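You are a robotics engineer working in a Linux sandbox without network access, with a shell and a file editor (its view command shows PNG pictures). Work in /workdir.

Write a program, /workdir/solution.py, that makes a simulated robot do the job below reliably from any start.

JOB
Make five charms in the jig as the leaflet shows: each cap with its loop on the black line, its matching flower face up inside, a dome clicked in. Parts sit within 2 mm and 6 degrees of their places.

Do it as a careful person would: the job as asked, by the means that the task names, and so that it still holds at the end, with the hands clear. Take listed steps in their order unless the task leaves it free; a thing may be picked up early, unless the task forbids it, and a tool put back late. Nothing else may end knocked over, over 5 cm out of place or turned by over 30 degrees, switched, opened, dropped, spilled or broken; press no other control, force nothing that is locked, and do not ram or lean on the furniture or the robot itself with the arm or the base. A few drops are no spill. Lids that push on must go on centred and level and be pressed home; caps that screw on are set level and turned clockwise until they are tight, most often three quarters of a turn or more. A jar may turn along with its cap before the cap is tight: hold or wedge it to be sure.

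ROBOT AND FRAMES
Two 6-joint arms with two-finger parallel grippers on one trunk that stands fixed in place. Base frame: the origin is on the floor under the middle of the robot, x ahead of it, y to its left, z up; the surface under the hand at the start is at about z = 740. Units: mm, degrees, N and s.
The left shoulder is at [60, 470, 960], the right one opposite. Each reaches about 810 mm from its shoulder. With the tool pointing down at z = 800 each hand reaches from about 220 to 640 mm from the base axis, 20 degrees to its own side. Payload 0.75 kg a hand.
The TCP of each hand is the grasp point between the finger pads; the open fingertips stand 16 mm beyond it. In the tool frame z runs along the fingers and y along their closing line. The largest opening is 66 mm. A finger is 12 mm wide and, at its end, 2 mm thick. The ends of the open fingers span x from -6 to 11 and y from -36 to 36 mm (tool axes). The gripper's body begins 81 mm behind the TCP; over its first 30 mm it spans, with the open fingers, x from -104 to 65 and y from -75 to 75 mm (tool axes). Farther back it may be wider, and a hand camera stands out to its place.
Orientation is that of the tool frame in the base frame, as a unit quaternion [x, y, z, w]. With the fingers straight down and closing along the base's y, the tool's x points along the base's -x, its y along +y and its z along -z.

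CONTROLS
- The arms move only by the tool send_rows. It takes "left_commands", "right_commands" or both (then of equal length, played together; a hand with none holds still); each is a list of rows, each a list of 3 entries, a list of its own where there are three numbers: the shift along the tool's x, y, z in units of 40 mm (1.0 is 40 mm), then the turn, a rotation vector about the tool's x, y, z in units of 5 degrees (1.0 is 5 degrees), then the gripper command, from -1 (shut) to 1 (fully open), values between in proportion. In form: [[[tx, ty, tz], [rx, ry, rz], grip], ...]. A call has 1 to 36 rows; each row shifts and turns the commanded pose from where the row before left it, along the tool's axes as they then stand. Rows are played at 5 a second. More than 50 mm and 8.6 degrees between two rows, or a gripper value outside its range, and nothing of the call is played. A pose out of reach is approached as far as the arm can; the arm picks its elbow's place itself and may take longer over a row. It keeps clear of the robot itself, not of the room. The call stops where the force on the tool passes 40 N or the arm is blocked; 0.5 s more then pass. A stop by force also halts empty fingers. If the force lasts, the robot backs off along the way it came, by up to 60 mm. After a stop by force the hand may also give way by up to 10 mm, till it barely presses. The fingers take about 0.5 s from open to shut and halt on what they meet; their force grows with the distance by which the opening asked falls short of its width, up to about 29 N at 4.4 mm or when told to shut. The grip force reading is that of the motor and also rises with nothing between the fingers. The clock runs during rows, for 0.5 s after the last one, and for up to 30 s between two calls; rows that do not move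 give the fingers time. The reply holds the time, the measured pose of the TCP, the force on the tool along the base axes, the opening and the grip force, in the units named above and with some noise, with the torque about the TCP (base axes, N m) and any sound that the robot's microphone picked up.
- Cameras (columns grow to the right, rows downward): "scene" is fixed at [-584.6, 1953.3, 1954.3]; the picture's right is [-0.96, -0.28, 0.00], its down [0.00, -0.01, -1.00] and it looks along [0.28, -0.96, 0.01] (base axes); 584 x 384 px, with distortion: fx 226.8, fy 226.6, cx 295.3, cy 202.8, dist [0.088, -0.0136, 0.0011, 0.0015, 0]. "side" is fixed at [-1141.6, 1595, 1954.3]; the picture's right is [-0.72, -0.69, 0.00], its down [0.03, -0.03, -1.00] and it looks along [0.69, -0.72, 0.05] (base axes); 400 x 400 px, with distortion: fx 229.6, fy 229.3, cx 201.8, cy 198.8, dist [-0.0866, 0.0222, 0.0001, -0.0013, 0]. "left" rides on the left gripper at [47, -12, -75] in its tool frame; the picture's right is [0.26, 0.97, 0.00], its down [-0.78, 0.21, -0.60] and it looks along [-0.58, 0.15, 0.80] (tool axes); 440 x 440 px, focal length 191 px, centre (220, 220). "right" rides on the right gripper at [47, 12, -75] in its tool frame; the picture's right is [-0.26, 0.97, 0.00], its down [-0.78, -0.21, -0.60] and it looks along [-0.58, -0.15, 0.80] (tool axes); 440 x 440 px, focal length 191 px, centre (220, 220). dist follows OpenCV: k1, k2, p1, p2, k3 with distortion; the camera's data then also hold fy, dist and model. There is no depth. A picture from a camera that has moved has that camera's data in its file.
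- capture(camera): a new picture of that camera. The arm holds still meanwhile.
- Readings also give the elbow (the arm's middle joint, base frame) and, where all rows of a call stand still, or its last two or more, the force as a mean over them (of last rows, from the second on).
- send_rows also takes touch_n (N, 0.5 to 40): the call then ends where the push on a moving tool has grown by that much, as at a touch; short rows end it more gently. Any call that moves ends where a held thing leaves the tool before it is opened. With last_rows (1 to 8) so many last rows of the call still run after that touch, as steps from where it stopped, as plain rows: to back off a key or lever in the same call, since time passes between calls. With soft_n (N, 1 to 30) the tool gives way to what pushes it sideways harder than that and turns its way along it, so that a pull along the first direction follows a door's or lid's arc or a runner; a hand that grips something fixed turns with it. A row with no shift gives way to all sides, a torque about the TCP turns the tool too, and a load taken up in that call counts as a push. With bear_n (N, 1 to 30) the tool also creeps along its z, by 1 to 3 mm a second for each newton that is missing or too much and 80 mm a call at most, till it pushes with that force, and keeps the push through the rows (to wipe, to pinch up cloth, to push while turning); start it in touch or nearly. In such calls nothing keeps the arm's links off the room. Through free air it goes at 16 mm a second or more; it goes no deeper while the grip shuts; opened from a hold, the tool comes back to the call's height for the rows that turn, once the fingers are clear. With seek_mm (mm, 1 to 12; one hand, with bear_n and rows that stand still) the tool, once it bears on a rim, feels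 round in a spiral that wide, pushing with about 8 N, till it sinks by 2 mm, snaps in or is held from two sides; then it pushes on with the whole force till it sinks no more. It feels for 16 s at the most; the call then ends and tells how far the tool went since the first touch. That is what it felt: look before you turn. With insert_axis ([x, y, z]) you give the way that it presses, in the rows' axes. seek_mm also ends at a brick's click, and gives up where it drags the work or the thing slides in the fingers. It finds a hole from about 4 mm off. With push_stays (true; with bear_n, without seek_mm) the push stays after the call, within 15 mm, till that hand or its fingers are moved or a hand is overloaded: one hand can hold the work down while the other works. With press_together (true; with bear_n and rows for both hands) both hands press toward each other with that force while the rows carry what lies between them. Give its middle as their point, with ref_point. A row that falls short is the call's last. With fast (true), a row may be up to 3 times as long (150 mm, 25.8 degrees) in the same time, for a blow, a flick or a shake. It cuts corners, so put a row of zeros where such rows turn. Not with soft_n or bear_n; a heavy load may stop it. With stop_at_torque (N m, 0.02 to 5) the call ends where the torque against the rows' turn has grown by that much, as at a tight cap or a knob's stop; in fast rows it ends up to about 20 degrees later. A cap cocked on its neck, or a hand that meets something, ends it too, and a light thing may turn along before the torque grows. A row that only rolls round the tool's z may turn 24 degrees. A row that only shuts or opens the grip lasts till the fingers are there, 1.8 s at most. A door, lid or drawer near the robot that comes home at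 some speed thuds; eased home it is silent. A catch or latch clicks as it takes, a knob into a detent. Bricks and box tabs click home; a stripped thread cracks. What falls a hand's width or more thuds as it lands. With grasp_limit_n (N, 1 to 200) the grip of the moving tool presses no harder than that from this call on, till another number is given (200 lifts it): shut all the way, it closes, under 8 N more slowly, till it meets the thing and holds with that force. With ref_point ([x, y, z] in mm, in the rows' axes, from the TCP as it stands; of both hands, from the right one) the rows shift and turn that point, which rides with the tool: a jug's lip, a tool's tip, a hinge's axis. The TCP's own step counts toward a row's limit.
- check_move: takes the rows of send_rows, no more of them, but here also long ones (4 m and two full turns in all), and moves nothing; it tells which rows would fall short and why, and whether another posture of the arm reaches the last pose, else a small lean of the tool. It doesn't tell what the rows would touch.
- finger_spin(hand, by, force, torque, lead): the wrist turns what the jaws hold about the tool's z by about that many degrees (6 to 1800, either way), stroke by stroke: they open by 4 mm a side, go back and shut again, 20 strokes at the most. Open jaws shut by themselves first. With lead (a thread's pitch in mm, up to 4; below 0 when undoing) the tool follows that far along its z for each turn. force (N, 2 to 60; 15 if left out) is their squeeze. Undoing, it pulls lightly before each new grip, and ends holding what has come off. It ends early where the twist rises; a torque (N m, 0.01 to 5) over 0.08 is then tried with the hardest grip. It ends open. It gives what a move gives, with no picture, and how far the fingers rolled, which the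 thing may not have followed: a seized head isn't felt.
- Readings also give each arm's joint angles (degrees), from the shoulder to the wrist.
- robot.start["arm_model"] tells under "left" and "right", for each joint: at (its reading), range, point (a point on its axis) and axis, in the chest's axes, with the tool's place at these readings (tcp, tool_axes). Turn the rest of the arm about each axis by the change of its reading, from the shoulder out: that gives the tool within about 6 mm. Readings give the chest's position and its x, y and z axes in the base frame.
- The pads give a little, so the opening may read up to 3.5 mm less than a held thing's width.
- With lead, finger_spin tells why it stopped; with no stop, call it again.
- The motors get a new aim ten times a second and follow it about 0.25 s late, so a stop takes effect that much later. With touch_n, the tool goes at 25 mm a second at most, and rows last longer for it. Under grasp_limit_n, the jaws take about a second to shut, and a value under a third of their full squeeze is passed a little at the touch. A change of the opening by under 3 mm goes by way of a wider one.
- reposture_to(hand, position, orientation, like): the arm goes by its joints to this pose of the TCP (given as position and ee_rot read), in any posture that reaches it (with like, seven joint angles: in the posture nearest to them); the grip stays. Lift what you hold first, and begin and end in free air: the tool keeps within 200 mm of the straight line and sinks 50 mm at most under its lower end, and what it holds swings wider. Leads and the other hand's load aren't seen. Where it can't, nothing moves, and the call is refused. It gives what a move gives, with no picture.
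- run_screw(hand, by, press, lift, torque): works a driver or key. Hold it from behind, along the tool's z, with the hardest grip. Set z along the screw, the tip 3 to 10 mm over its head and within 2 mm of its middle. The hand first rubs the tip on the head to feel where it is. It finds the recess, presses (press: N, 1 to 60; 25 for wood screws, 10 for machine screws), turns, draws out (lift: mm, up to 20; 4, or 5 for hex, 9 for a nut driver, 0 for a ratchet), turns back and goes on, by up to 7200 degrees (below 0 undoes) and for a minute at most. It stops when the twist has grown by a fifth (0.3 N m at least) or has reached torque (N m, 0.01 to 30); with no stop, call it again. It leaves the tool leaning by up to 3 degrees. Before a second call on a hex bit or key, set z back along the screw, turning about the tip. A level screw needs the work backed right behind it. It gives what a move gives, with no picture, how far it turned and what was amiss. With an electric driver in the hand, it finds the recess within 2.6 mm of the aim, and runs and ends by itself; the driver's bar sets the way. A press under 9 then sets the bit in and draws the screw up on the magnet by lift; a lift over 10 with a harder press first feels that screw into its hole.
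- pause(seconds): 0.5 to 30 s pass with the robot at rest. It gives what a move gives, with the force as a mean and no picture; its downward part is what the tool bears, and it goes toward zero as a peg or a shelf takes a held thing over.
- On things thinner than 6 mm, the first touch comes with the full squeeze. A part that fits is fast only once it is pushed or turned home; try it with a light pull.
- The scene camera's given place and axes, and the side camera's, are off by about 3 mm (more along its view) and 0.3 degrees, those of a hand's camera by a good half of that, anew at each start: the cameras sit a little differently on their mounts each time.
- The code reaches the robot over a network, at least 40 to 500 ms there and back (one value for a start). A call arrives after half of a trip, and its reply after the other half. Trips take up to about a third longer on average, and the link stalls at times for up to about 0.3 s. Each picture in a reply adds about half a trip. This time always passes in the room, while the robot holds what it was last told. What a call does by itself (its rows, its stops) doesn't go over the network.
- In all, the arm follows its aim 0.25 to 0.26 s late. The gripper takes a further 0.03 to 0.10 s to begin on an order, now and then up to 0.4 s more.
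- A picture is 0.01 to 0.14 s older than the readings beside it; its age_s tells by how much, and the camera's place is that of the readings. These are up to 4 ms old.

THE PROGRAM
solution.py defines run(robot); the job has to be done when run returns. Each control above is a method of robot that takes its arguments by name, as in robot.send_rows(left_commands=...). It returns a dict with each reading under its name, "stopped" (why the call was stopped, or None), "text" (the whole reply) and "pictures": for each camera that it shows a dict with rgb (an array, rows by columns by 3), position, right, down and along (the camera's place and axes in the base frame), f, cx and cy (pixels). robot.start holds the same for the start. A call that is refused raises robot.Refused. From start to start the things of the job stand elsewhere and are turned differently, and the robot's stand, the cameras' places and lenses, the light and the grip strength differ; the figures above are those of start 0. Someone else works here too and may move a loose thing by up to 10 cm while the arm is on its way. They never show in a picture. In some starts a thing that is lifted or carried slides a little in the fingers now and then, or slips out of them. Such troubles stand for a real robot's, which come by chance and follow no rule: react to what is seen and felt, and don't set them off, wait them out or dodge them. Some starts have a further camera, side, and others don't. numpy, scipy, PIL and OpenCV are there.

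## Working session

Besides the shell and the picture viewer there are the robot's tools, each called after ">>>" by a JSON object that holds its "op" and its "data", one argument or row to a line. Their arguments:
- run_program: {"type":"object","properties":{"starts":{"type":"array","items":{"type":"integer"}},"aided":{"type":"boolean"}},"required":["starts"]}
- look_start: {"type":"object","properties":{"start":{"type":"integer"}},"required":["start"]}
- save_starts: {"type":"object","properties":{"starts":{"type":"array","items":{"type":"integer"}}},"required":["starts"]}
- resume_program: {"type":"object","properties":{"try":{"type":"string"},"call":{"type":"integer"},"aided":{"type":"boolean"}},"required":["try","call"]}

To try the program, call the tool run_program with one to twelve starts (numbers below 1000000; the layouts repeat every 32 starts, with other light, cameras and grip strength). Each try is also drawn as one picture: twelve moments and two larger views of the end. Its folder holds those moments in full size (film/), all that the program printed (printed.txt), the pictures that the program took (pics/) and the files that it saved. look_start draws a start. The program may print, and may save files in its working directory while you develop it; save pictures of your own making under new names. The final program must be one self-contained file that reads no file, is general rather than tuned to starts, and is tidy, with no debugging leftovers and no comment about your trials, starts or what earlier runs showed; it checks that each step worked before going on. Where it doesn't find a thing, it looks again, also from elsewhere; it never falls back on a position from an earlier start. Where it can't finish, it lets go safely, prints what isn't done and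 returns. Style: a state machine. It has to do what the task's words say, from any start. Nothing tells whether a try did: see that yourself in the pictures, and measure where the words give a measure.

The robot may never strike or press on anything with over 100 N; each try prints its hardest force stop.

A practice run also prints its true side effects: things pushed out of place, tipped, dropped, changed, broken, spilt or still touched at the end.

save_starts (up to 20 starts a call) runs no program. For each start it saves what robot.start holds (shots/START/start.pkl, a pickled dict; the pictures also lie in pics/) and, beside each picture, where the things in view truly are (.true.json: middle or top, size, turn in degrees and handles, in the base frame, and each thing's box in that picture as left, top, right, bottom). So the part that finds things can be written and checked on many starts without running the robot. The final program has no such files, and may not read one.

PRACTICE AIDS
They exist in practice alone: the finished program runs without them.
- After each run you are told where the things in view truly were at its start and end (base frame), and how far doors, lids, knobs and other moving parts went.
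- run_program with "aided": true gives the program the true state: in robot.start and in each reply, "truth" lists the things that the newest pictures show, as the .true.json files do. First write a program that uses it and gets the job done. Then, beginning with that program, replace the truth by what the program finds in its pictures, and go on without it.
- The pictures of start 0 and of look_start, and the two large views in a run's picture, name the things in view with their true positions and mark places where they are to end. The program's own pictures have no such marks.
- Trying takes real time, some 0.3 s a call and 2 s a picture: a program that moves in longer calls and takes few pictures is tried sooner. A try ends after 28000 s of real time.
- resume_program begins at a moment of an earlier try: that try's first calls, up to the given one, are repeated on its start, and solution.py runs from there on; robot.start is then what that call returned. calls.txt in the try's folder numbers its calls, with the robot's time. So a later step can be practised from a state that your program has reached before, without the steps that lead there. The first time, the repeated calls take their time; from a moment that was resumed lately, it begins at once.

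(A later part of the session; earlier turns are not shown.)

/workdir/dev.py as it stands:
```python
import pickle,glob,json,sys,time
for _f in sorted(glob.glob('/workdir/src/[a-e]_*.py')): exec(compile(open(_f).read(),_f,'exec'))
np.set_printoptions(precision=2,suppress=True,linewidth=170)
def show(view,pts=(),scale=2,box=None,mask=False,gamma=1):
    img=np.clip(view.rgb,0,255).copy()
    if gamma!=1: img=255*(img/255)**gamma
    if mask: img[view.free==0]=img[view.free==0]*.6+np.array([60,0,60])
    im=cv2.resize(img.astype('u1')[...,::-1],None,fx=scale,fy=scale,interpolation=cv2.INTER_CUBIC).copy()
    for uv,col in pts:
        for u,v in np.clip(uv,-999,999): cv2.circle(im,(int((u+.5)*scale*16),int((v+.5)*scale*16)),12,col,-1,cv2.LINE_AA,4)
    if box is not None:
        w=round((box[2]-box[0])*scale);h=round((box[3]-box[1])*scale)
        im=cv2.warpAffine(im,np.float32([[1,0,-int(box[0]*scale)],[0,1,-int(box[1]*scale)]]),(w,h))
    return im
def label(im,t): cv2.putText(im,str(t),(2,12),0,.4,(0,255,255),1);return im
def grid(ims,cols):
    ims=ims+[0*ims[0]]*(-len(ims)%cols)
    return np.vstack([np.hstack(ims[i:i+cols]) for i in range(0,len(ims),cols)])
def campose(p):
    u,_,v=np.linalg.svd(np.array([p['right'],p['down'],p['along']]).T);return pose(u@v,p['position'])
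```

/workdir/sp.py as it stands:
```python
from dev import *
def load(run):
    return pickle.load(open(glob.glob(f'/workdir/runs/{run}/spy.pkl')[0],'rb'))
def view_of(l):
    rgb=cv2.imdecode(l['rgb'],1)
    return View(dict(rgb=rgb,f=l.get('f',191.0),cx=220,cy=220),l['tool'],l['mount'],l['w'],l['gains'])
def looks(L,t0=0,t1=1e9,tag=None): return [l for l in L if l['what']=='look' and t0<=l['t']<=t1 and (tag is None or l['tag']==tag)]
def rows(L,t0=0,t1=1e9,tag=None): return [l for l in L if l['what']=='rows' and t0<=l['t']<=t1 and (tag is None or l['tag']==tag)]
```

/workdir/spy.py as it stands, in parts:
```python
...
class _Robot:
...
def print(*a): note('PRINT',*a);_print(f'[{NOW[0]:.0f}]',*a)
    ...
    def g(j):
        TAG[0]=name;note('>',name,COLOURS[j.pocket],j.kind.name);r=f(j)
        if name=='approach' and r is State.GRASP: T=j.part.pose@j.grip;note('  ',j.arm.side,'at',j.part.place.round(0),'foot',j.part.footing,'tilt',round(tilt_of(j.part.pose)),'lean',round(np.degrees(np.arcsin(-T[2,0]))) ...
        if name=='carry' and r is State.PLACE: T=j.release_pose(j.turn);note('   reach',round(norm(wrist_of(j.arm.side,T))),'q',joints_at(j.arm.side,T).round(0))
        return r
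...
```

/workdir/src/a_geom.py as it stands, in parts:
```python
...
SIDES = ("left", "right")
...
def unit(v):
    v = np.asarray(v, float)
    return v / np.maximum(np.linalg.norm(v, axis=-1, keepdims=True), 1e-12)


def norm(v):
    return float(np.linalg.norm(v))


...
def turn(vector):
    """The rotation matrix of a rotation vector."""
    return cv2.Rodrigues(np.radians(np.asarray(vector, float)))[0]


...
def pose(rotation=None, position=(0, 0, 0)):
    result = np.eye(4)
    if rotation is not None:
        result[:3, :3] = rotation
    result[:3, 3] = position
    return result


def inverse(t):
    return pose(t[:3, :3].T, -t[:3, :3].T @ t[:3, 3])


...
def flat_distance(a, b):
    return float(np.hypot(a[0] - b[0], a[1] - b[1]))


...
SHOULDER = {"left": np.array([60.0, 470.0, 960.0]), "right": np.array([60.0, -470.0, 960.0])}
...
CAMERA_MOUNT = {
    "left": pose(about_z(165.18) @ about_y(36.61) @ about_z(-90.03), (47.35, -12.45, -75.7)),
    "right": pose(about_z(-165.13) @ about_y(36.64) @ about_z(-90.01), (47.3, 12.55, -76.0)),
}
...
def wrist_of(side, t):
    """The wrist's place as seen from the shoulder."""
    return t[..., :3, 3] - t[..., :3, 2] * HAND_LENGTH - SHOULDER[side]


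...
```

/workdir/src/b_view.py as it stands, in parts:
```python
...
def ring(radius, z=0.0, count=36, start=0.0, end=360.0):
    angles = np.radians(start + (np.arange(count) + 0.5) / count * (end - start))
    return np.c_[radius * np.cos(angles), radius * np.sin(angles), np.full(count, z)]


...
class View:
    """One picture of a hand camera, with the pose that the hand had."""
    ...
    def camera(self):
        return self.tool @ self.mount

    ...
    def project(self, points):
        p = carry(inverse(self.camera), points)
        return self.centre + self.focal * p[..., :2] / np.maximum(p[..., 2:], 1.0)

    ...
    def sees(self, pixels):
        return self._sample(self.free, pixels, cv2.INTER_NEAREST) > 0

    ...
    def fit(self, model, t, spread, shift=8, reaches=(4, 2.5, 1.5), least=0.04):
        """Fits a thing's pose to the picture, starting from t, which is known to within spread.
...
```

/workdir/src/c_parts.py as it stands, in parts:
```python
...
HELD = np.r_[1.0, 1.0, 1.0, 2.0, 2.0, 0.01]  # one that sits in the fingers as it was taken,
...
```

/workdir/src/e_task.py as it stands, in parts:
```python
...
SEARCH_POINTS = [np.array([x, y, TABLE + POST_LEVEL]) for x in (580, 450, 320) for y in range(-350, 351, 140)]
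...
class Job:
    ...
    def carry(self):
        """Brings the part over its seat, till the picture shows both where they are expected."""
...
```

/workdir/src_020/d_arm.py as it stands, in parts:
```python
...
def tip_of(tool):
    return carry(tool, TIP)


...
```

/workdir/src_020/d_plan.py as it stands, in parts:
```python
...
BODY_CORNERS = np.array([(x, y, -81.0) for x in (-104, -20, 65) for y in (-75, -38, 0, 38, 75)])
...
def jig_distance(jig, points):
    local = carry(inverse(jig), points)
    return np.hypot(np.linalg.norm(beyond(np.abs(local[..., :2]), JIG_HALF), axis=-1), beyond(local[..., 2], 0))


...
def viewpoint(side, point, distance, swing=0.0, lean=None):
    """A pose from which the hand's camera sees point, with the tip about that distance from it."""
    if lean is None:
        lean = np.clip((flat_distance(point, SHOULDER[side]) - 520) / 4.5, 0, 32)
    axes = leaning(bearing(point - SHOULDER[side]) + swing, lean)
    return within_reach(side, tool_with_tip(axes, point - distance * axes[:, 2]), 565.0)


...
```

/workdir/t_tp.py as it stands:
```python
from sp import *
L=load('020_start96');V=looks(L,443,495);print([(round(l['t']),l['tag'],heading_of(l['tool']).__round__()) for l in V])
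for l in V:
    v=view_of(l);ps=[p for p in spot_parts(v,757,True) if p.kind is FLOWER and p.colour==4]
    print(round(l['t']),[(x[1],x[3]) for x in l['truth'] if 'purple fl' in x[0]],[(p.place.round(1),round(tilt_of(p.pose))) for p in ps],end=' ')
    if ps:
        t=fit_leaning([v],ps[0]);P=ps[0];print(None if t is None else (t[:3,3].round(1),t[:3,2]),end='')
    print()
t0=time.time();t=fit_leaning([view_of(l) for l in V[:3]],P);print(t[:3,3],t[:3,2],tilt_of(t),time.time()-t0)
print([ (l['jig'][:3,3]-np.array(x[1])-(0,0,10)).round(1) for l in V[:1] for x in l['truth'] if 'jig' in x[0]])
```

```bash
cd /workdir && cat >> t_tp.py <<'E'
T=pose(turn(np.cross((0,0,1),unit((-.21,-.36,.91)))/np.sin(np.radians(25))*25),(570.6,40.7,754.5));ims=[]
for l in V[:6]:
    v=view_of(l);u=v.project(T[:3,3]);r=191*24/norm(v.camera[:3,3]-T[:3,3]);f=v.fit(flower_model,T,HELD,3,(2,1.5));g=v.fit(flower_model,t,HELD,3,(2,1.5))
    ims.append(label(cv2.resize(show(v,[(v.project(carry(f.pose,ring(12.53,1.7,24))),(0,255,0)),(v.project(carry(g.pose,ring(12.53,1.7,24))),(0,0,255))],6,(u[0]-r,u[1]-r,u[0]+r,u[1]+r)),(400,400)),f"{l['t']:.0f} {f.support:.2f} {g.support:.2f}"))
cv2.imwrite('v/a.png',grid(ims,3))
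E
python3 t_tp.py >/dev/null
```

```text
(no output)
```

View /workdir/v/a.png

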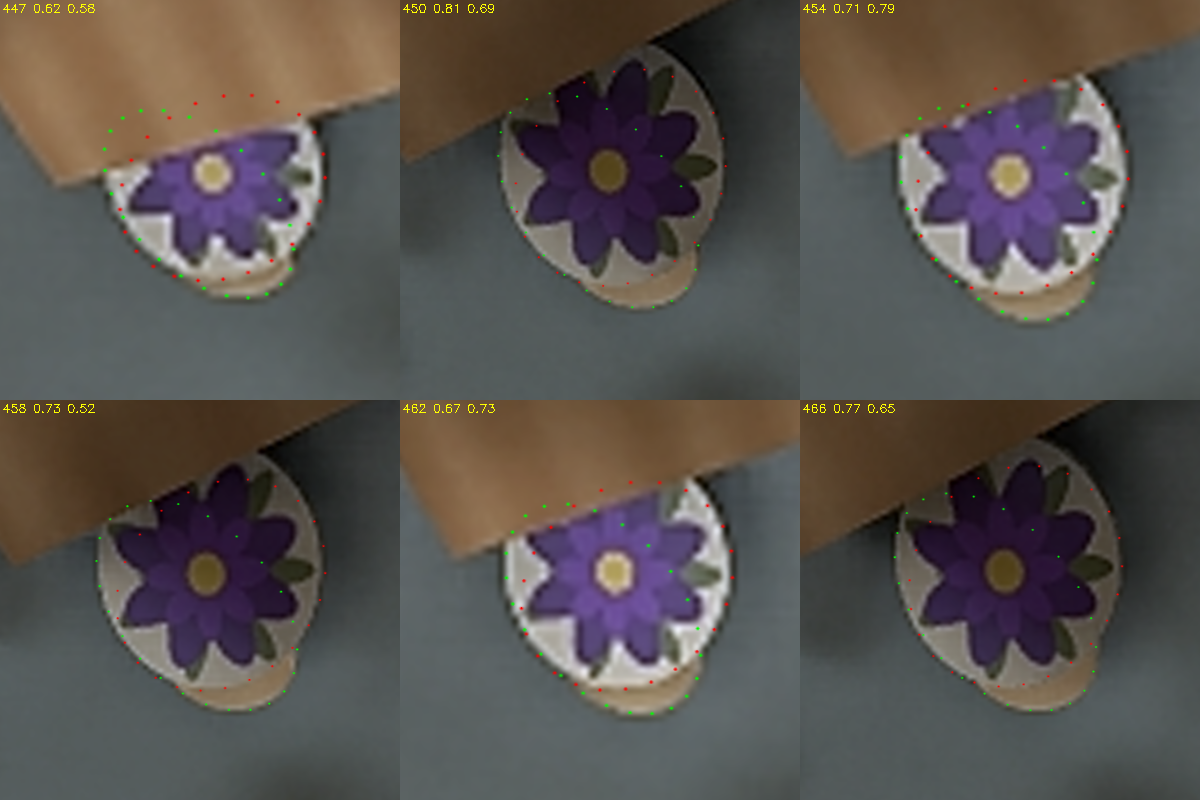

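```bash
cd /workdir && cat > t_oc.py <<'E'
from sp import *
ims=[]
def crop(l,p,txt):
    v=view_of(l);u=v.project(p);r=191*45/norm(v.camera[:3,3]-p)
    pts=[] if l['part'] is None or l['tag']!='approach' else [(v.project(carry(l['part'],ring(12.5,1.7,24))),(0,255,0))]
    ims.append(label(cv2.resize(show(v,pts,3,(u[0]-r,u[1]-r,u[0]+r,u[1]+r),mask=True),(240,240)),txt))
L=load('020_start103');p=np.array([630,-25,758.])
for l in looks(L,490,690,'search'):
    v=view_of(l)
    if (abs(v.project(p)-220)<200).all() and norm(v.camera[:3,3]-p)<240 and len(ims)<6: crop(l,p,f"103 {l['t']:.0f}")
for r,t in (('103',761),('111',604),('98',663)):
    L=load('020_start'+r)
    for l in looks(L,t-25,t,'approach')[-2:]+looks(L,t,t+25,'approach')[-1:]: crop(l,l['part'][:3,3],f"{r} {l['t']:.0f}")
    print(r,[f"{l['t']:.0f} {l['text']}" for l in L if l['what']=='note' and t-14<l['t']<t+25 and not l['text'].startswith('>')])
cv2.imwrite('v/a.png',grid(ims,5))
E
python3 t_oc.py
```

```text
103 ['748    left at [626.  34. 747.] foot -8.0 tilt 0 lean 46 reach 571 q [ 36.  65.  50.  20.  20. -25.]', '761    settle False 8 [3.07 0.52 2.78] [3.84 2.82 0.71]', "761 PRINT Purple flower: the fingers don't get round it.", '771    left at [626.  33. 747.] foot -8.0 tilt 0 lean 42 reach 581 q [ 36.  67.  44.  13.  27. -19.]', '775    settle True 1 [ 0.3  -2.03  1.79] [-0.07 -0.6   0.21]', '778    held [ 0.09 -0.02  0.1   0.04  0.06 -0.  ] 24.0', '784    held [-0.04  0.05 -0.09 -0.07  0.21 -0.  ] 24.0', '784    reach 531 q [  44.   53.   69.   41.   71. -120.]']
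111 ['592    right at [626. -20. 756.] foot -8.0 tilt 0 lean 46 reach 578 q [ 37.  66.  46.  16.  23. -20.]', '604    settle False 8 [-0.55  1.45 -0.8 ] [-3.25 -1.31 -5.08]', "604 PRINT Purple flower: the fingers don't get round it.", '614    right at [626. -20. 756.] foot -8.0 tilt 0 lean 46 reach 578 q [ 37.  66.  46.  16.  23. -20.]', '626    settle False 8 [-0.37  0.05  1.57] [1.28 0.42 1.76]']
98 ['658    settle False 8 [-0.5   0.49 -2.29] [-0.01 -0.4   2.8 ]', '663 PRINT Purple flower: the fingers missed it.', '675    left at [577.  42. 757.] foot -8.0 tilt 0 lean 34 reach 570 q [ 44.  61.  51. -25.  40.  45.]']
```

View /workdir/v/a.png

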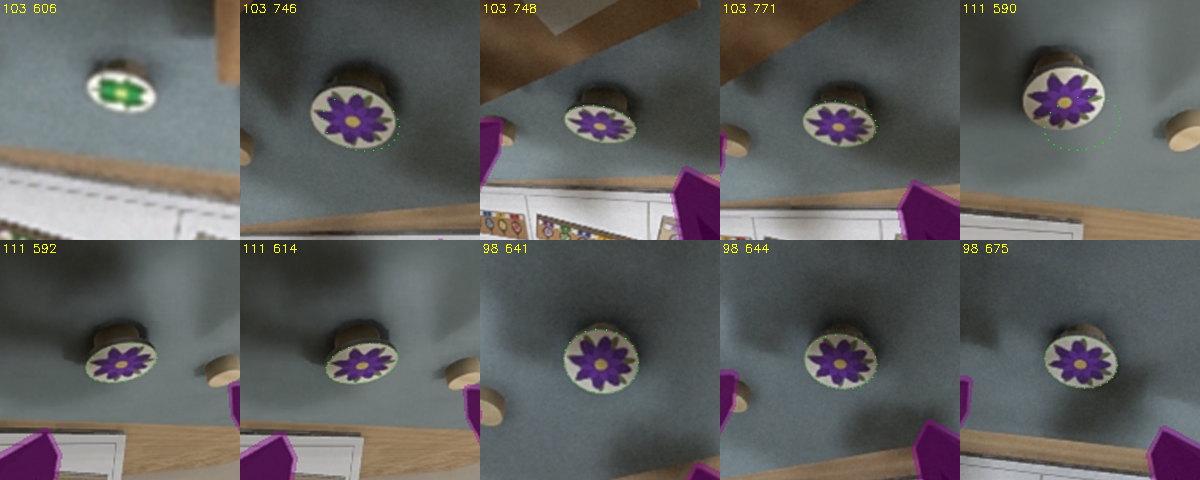

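```bash
cd /workdir && cat > t_st.py <<'E'
from sp import *
def seq(r,t0,t1):
    L=load(r);print(r)
    for l in rows(L,t0,t1):
        print(f"{l['t']:.1f} {l['tag'][:5]} tip {tip_of(l['tool']).round(1)} q {l['q'][:5].round(2)} aim-q {(l['aim']-l['q'])[:5].round(2)} f {l['f'].round(0)} w {l['w']:.0f}")
    print('lag+',l['lag'][1],'lag-',l['lag'][-1])
if __name__=='__main__':
  for a in sys.argv[1:]: r,t0,t1=a.split(',');seq(r,float(t0),float(t1))
E
python3 t_st.py 020_start103,747,761 020_start111,591,604 020_start98,643,660
```

```text
020_start103
748.1 appro tip [628.3  32.4 760. ] q [36.39 63.33 49.91 15.31 22.59] aim-q [-0.13 -1.5   0.1   0.53 -0.82] f [-9.  6.  2.] w 66
750.2 grasp tip [632.1  31.2 751.6] q [36.27 64.99 48.8  16.89 21.1 ] aim-q [ 0.01 -1.18  0.62  0.27 -0.76] f [-4.  3.  4.] w 39
751.9 grasp tip [632.8  34.1 750.1] q [36.   65.01 48.87 16.99 21.4 ] aim-q [ 0.2  -1.09 -0.13 -0.28  0.23] f [ 5. -2.  3.] w 38
753.1 grasp tip [632.9  35.2 749.6] q [35.93 64.98 48.91 16.79 21.59] aim-q [ 0.36 -1.04 -0.11  0.17 -0.03] f [ 4. -3.  2.] w 38
754.3 grasp tip [633.   35.3 749.4] q [35.96 64.98 48.96 16.51 21.47] aim-q [ 0.47 -1.07 -0.12  0.26  0.14] f [ 6. -3.  1.] w 38
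755.5 grasp tip [633.2  35.5 748.7] q [36.07 64.95 49.33 15.86 20.71] aim-q [ 0.59 -1.03 -0.44  0.19  0.65] f [ 8. -3. -2.] w 38
756.7 grasp tip [633.2  35.4 748.1] q [36.09 64.96 49.57 16.1  20.26] aim-q [ 0.75 -1.08 -0.3   0.07  0.33] f [11. -5.  1.] w 38
757.9 grasp tip [633.1  35.2 747.8] q [36.03 64.94 49.77 17.21 19.99] aim-q [ 0.92 -1.05 -0.27 -0.48  0.15] f [ 6. -2.  2.] w 38
759.1 grasp tip [632.8  34.3 748.8] q [36.04 64.85 49.84 17.9  19.94] aim-q [ 0.97 -0.97 -0.14 -0.28 -0.06] f [ 5. -1.  2.] w 38
760.6 grasp tip [632.8  33.5 749.5] q [36.16 64.86 49.71 17.3  19.89] aim-q [ 1.   -1.08  0.06  0.08 -0.07] f [ 8. -3.  1.] w 38
lag+ [ 1.26 -0.5   0.45  0.02  0.22  0.14] lag- [ 0.07 -1.63 -0.58 -0.3  -0.46 -0.6 ]
020_start111
591.7 appro tip [627.9 -16.4 777.5] q [37.32 63.44 47.88 15.33 20.8 ] aim-q [-0.02 -1.2  -0.86 -0.36 -0.03] f [ 4.  3. -2.] w 66
594.0 grasp tip [628.3 -15.9 757.2] q [37.31 66.06 46.68 16.6  19.38] aim-q [-0.02 -1.47 -0.68 -0.87  0.09] f [ 4.  4. -0.] w 39
595.2 grasp tip [628.5 -17.6 756.3] q [37.16 66.06 46.71 16.6  19.69] aim-q [ 0.01 -1.29 -0.89  0.11 -0.23] f [-1. -1.  0.] w 38
596.4 grasp tip [629.8 -16.  758.3] q [37.15 66.1  46.62 17.41 19.11] aim-q [ 0.02 -1.34 -0.76 -0.7   0.23] f [3. 3. 0.] w 38
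597.6 grasp tip [628.1 -17.1 755.1] q [37.15 66.06 47.15 17.63 19.  ] aim-q [ 0.02 -1.27 -1.39 -0.98  0.46] f [ 4.  2. -2.] w 38
598.8 grasp tip [626.7 -18.5 752.5] q [37.19 65.93 47.84 17.39 18.62] aim-q [-0.02 -1.41 -1.55 -0.56  0.6 ] f [ 9.  7. -3.] w 38
600.1 grasp tip [626.2 -19.8 751.3] q [37.17 65.89 47.92 16.8  18.99] aim-q [ 0.04 -1.29 -1.93 -0.49  0.56] f [-3. -2. -2.] w 38
601.3 grasp tip [627.5 -17.9 754.4] q [37.19 65.86 47.72 17.49 18.57] aim-q [ 0.   -1.31 -1.66 -0.89  0.74] f [ 9.  6. -2.] w 38
602.5 grasp tip [626.1 -19.4 752.4] q [37.18 65.84 47.76 16.8  19.25] aim-q [ 0.02 -1.31 -1.84 -0.37  0.19] f [ 3.  1. -2.] w 38
603.7 grasp tip [625.6 -18.6 753. ] q [37.17 65.78 47.83 17.53 19.23] aim-q [ 0.02 -1.27 -2.07 -1.1   0.3 ] f [-2. -2. -2.] w 38
lag+ [ 0.3  -0.51 -0.84 -0.37  0.44  0.6 ] lag- [-0.26 -2.15 -1.68 -0.67  0.11  0.38]
020_start98
643.6 appro tip [580.1  38.8 776.4] q [38.74 59.34 49.04  6.44 40.21] aim-q [ 0.06 -1.35 -0.67  0.08  0.14] f [-3.  1. -0.] w 66
646.6 grasp tip [578.6  39.8 755.6] q [38.73 61.5  48.65  6.63 39.13] aim-q [ 0.09 -1.69 -0.3   0.04 -0.5 ] f [-1.  1. -1.] w 38
648.2 grasp tip [579.5  38.4 758.1] q [38.73 61.47 48.32  6.82 39.21] aim-q [ 0.05 -1.62 -0.19 -0.08 -0.38] f [-3.  2.  0.] w 38
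649.7 grasp tip [581.7  37.  762.9] q [38.72 61.48 47.45  6.71 39.73] aim-q [ 0.07 -1.51  0.35  0.01 -0.64] f [-0.  0.  2.] w 38
651.1 grasp tip [579.   39.1 758.8] q [38.73 61.46 48.05  6.69 39.86] aim-q [ 0.05 -1.49 -0.39  0.01 -0.53] f [-8.  6.  0.] w 38
652.6 grasp tip [579.1  39.  759.1] q [38.73 61.47 47.99  6.69 39.9 ] aim-q [ 0.05 -1.51 -0.42 -0.09 -0.44] f [-8.  6.  0.] w 38
654.1 grasp tip [580.   39.9 760.2] q [38.71 61.44 47.76  6.26 40.24] aim-q [ 0.08 -1.48 -0.25  0.28 -0.5 ] f [-8.  6.  2.] w 38
655.6 grasp tip [580.2  37.9 761.3] q [38.72 61.46 47.66  6.78 39.97] aim-q [ 0.04 -1.53  0.16 -0.01 -0.85] f [-10.   8.   2.] w 38
657.0 grasp tip [581.2  38.7 759.8] q [38.71 61.5  47.95  6.4  39.4 ] aim-q [ 0.07 -1.54 -0.05  0.29 -0.36] f [ 0. -1. -1.] w 38
658.5 grasp tip [579.1  38.9 760.7] q [38.72 61.47 47.59  6.69 40.51] aim-q [ 0.04 -1.48  0.1   0.04 -0.88] f [-6.  5.  1.] w 38
lag+ [ 0.44 -0.72  0.19  0.21 -0.01  0.45] lag- [-0.33 -2.3  -0.72  0.04 -0.98 -0.3 ]
```

```bash
cd /workdir && cat > t_cl.py <<'E'
from sp import *
# clearance of camera/body to the jig against how many steps settle took
out=[]
for d in sorted(glob.glob('runs/020_start*')):
    L=pickle.load(open(d+'/spy.pkl','rb'));jig=None
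    for i,l in enumerate(L):
        if l['what']=='look': jig=l['jig'];lk=l
        if l['what']=='rows': r=l
        if l['what']=='note' and 'settle' in l['text'] and l['tag']=='grasp' and lk['footing']<0:
            T=r['tool'];n=int(l['text'].split()[2]);cam=(T@lk['mount'])[:3,3]
            out.append((d[14:],round(l['t']),lk['kind'],l['text'].split()[1],n,round(np.degrees(np.arcsin(-T[2,0]))),round(norm(wrist_of(r['side'],T))),round(r['q'][4]),float(jig_distance(jig,cam).round()),carry(inverse(jig),cam).round(),float(jig_distance(jig,carry(T,BODY_CORNERS)).min().round())))
for o in sorted(out,key=lambda o:o[8])[:10]: print(o)
print();[print(o) for o in out if o[4]>=6]
import collections;print(sorted(collections.Counter(o[4] for o in out).items()))
E
python3 t_cl.py
```

```text
('103', 761, 'flower', 'False', 8, 47, 571, 20, 20.0, array([-120.,  -48.,   16.]), 7.0)
('120', 501, 'flower', 'True', 2, 46, 586, 25, 20.0, array([-110.,  -49.,   16.]), 6.0)
('103', 775, 'flower', 'True', 1, 42, 581, 28, 24.0, array([-119.,  -42.,   23.]), 16.0)
('111', 604, 'flower', 'False', 8, 46, 577, 19, 27.0, array([119., -61.,  11.]), 5.0)
('111', 626, 'flower', 'False', 8, 46, 579, 20, 30.0, array([124., -60.,  17.]), 11.0)
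('120', 469, 'flower', 'True', 1, 34, 580, 36, 33.0, array([-122.,  -15.,   33.]), 29.0)
('96', 346, 'flower', 'True', 4, 34, 578, 58, 33.0, array([-97.,  13.,  33.]), 28.0)
('108', 573, 'flower', 'True', 2, 46, 581, 24, 34.0, array([-128.,  -66.,   16.]), 12.0)
('101', 554, 'flower', 'True', 1, 38, 575, 32, 35.0, array([122.,  56.,  29.]), 22.0)
('96', 437, 'flower', 'True', 1, 33, 570, 36, 35.0, array([-107.,  -14.,   35.]), 29.0)

('101', 140, 'flower', 'True', 8, 34, 554, 30, 40.0, array([163.,  13.,  33.]), 29.0)
('101', 626, 'dome', 'True', 6, 5, 548, 62, 121.0, array([223., -88.,  72.]), 84.0)
('103', 761, 'flower', 'False', 8, 47, 571, 20, 20.0, array([-120.,  -48.,   16.]), 7.0)
('103', 904, 'dome', 'False', 8, 30, 540, 57, 327.0, array([-100.,  361.,   41.]), 224.0)
('103', 979, 'dome', 'True', 7, 24, 493, 30, 248.0, array([-42., 277.,  57.]), 190.0)
('103', 1171, 'dome', 'False', 8, 12, 511, 47, 349.0, array([-55., 378.,  73.]), 223.0)
('103', 1249, 'dome', 'True', 6, 13, 451, 42, 402.0, array([ -7., 432.,  71.]), 258.0)
('108', 511, 'flower', 'False', 8, 38, 559, 28, 238.0, array([ -23., -272.,   28.]), 176.0)
('108', 711, 'dome', 'True', 8, 0, 499, 56, 151.0, array([-159.,  164.,   77.]), 81.0)
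('111', 505, 'flower', 'False', 8, 42, 577, 29, 70.0, array([191.,  76.,  25.]), 29.0)
('111', 542, 'flower', 'True', 6, 24, 545, 37, 163.0, array([  49., -192.,   47.]), 103.0)
('111', 604, 'flower', 'False', 8, 46, 577, 19, 27.0, array([119., -61.,  11.]), 5.0)
('111', 626, 'flower', 'False', 8, 46, 579, 20, 30.0, array([124., -60.,  17.]), 11.0)
('111', 800, 'dome', 'True', 7, 24, 510, 73, 249.0, array([  -2., -281.,   47.]), 170.0)
('112', 254, 'cap', 'True', 8, 6, 531, 59, 140.0, array([259., -17.,  75.]), 93.0)
('112', 649, 'flower', 'False', 8, 29, 557, 38, 113.0, array([  19., -143.,   38.]), 62.0)
('114', 156, 'flower', 'False', 8, 34, 571, 33, 119.0, array([-34., 150.,  33.]), 83.0)
('114', 205, 'dome', 'False', 8, 0, 521, 58, 76.0, array([59., 50., 75.]), 83.0)
('122', 658, 'flower', 'False', 8, 43, 586, 31, 187.0, array([ 52., 221.,  27.]), 131.0)
('122', 731, 'flower', 'False', 8, 34, 576, 34, 36.0, array([94., 42., 36.]), 28.0)
('123', 223, 'cap', 'True', 6, 24, 515, 42, 164.0, array([-294.,   23.,   57.]), 118.0)
('123', 502, 'flower', 'False', 8, 46, 577, 27, 99.0, array([-208.,  106.,   14.]), 35.0)
('127', 180, 'flower', 'False', 8, 29, 558, 35, 120.0, array([ -16., -150.,   37.]), 65.0)
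('127', 672, 'flower', 'False', 8, 47, 580, 21, 76.0, array([  69., -111.,   11.]), 13.0)
('96', 132, 'flower', 'True', 6, 38, 540, 31, 191.0, array([-125.,  226.,   27.]), 138.0)
('98', 252, 'dome', 'True', 6, 0, 487, 55, 91.0, array([-187.,   -6.,   77.]), 80.0)
('98', 658, 'flower', 'False', 8, 28, 576, 41, 129.0, array([  93., -159.,   38.]), 73.0)
('98', 691, 'flower', 'False', 8, 34, 571, 38, 102.0, array([  62., -132.,   32.]), 59.0)
[(0, 29), (1, 44), (2, 36), (3, 10), (4, 19), (5, 10), (6, 6), (7, 2), (8, 20)]
```

```bash
cd /workdir && cat > t_cv.py <<'E'
from sp import *
X,Y=np.meshgrid(np.arange(250,661,15),np.arange(-420,361,12),indexing='ij');Pn=np.stack([X,Y,0*X+757],-1)
def cover(points,dist,swing,vp=viewpoint,shift=(0,0,0)):
    n=np.zeros(X.shape,int);side='left'
    for p in points:
        p=p+shift;side=min(SIDES,key=lambda s:flat_distance(p,SHOULDER[s])-40*(s==side))
        T=vp(side,p,dist,swing);v=View(dict(rgb=np.zeros((440,440,3)),f=191,cx=220,cy=220),T,CAMERA_MOUNT[side],66,np.ones(3))
        n+=v.sees(v.project(Pn[:,:,None]+ring(16,0,8))).all(-1)&(unit(v.camera[:3,3]-Pn)[...,2]>.6)
    return n
def pr(n):
    for x,r in list(zip(X[:,0],n))[::-1]: print(x,''.join('.123456789'[min(k,9)] for k in r[::-1]))
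if __name__=='__main__':
    pts=sorted(SEARCH_POINTS,key=lambda p:(-p[0],-p[1]));pr(cover(pts,100,0))
    for p in pts[:6]: T=viewpoint('left' if p[1]>0 else 'right',p,100);print(p,tip_of(T).round(),np.degrees(np.arcsin(-T[2,0])).round(),(T@CAMERA_MOUNT['left'])[:3,3].round())
E
python3 t_cv.py
```

```text
655 3333321...11222232222...................22223222211...1333333333..
640 3333332111123333333311111...........111123333333321211233333333211
625 3333322222223334333222211121.....12111222233343332222222333333322.
610 333332222222444443222222212221.12221222222234444432222223333342221
595 433332222223344442222222222223232222222222224444342222223333433321
580 444333333333445554222222233333233433222222245554433333333344433311
565 344433333322445544433333234433443443223333444554432333333444333311
550 334443333223444444443333454455455445433334444444432233334443333311
535 333444332223443333443334444544444544433334433334432223344433333111
520 444444411223434555333434444444644444443433455543432211444444444211
505 3443332222112235555442224334556554334222445555322112222333443322..
490 444433222222224444422331114556665531113322444442222222233444442111
475 444442222222234444332222322335653322222223344443222222224444442111
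460 444443222222244443332223332233233223332223334444222222224444432111
445 444444333333335553333233333232223233333233335553333333344444432111
430 444444433333244444333333333432223433333333344444233333444444432111
415 333444443332244333445543333443234433333554433344223334444433321111
400 333333344322343333334544455454445455444543333334322244333333321111
385 333333332223333333344445556444444465554444333333432223333333322111
370 222222211111223333344444454444444445454444333332211111222222211111
355 222222111111122222344444333444444433344444322222111111122222211111
340 222221111111112222211111133334443333111111222221111111112222211111
325 122221111111111222111111111112221111111111122211111111112222111111
310 11122222111111111111111111111...1111111111111111111112222211111111
295 11111222222222221111111111111....1111111111.1222222222221111111111
280 1111111222222222111.111111111...111111111.111222222222111111111111
265 111111111222222111111211111111.11111111211111122222211111111111111
250 .11111111112221111111122111112221111122111111112221111111111......
[580. 350. 757.] [575. 351. 857.] 3.0 [525. 350. 946.]
[580. 210. 757.] [559. 221. 854.] 14.0 [496. 238. 933.]
[580.  70. 757.] [540. 101. 843.] 30.0 [466. 142. 900.]
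[580. -70. 757.] [ 540. -101.  843.] 30.0 [ 481. -161.  900.]
[ 580. -210.  757.] [ 559. -221.  854.] 14.0 [ 507. -260.  933.]
[ 580. -350.  757.] [ 575. -351.  857.] 3.0 [ 531. -374.  946.]
```

```bash
cd /workdir && cat > t_cv2.py <<'E'
from t_cv import *
for xs,ys,dist in (((620,470,320),range(-300,301,120),110),((620,470,320),range(-330,331,110),110),((630,480,330),range(-330,331,110),130),((630,480,330),range(-300,301,120),140)):
    pts=[np.array([x,y,757.]) for x in xs for y in list(ys)[::-1]];n=cover(pts,dist,0);m=(X<=640)&(X>=280)&(Y>-400)&(Y<300)
    print(xs,ys,dist,'blind',(n[m]==0).sum(),'single',(n[m]==1).sum(),[(int(x),int(y)) for x,y in zip(X[m&(n==0)],Y[m&(n==0)])][:8],'first row only',(cover(pts[:len(ys)],dist,0)[m&(X>=450)]==0).sum())
E
python3 t_cv2.py; cat t_r.py
```

```text
(620, 470, 320) range(-300, 301, 120) 110 blind 12 single 250 [(280, 0), (295, 0), (310, 0), (385, -360), (400, -372), (400, -360), (400, -348), (535, -384)] first row only 322
(620, 470, 320) range(-330, 331, 110) 110 blind 3 single 145 [(295, -48), (385, -396), (400, -396)] first row only 307
(630, 480, 330) range(-330, 331, 110) 130 blind 0 single 104 [] first row only 342
(630, 480, 330) range(-300, 301, 120) 140 blind 0 single 172 [] first row only 330
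exec(open('dev.py').read())
L=pickle.load(open('layouts.pkl','rb'))
CAPS={'red':(-2,207,-55),'yellow':(-72,189,-110),'blue':(-3,272,-140),'green':(-72,315,-75),'purple':(-73,255,-30)}
DISCS={'blue':(40,-120),'red':(40,-60),'green':(40,0),'purple':(40,60),'yellow':(40,120)}
DOMES=[(-75,-190),(-75,-252),(-75,-314),(-5,-205),(-5,-275)]
rng=np.random.default_rng(int(sys.argv[2]) if len(sys.argv)>2 else 0)
class FA:
    def __init__(s,side,c): s.side=side;s.c=c
    def joints(s,t): return s.c.joints(s.side,t)
t0=time.time()
for s,(jc,yaw,tilt,B) in list(L.items())[:int(sys.argv[1])]:
    cal=Calibration();cal.state[:34]=rng.normal(size=34)*np.r_[cal.SPREAD,cal.SPREAD]*(len(sys.argv)>2)
    arms={k:FA(k,cal) for k in SIDES}
    off=np.r_[rng.normal(size=3)*(5,5,4)]*(len(sys.argv)>2)
    J=pose(about_z(yaw),np.r_[jc[0],jc[1],769]+off);B=np.array(B[:2])+off[:2];out=''
    spots=[np.r_[p,TABLE+off[2]] for p in RELAY_SPOTS];spots=[p for p in spots if jig_distance(J,p)>65]
    for kind in (CAP,FLOWER,DOME):
        for c,n in enumerate(COLOURS):
            G=J@pocket_pose(c);z=757+off[2]
            if kind is CAP: P=pose(about_z(CAPS[n][2]),np.r_[B+CAPS[n][:2],z])
            elif kind is FLOWER: P=pose(None,np.r_[B+DISCS[n],z])
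            else: P=pose(None,np.r_[B+DOMES[c],z])
            p=Part(kind,c,P);R=Routes(arms,p,G,spots)
            try: side,g=R.best_grip(crowding(P@R.grips,kind.width+SPARE,J,[]))
            except Setback: out+=' ------';continue
            T=P@g;d=strain(arms[side],G@(TURNS[:1] if kind is CAP else TURNS)@g).min();c2=R.best_relay(arms[side],inverse(g))[0];rel=d>14 and c2+8<d
            out+=f" {side[0].upper() if rel else side[0]}{round(np.degrees(np.arcsin(-T[2,0]))):2d}/{strain(arms[side],T)+(c2 if rel else d):2.0f}"
        out+='|'
    print(f'{s:2d}',out)
print(time.time()-t0)
```

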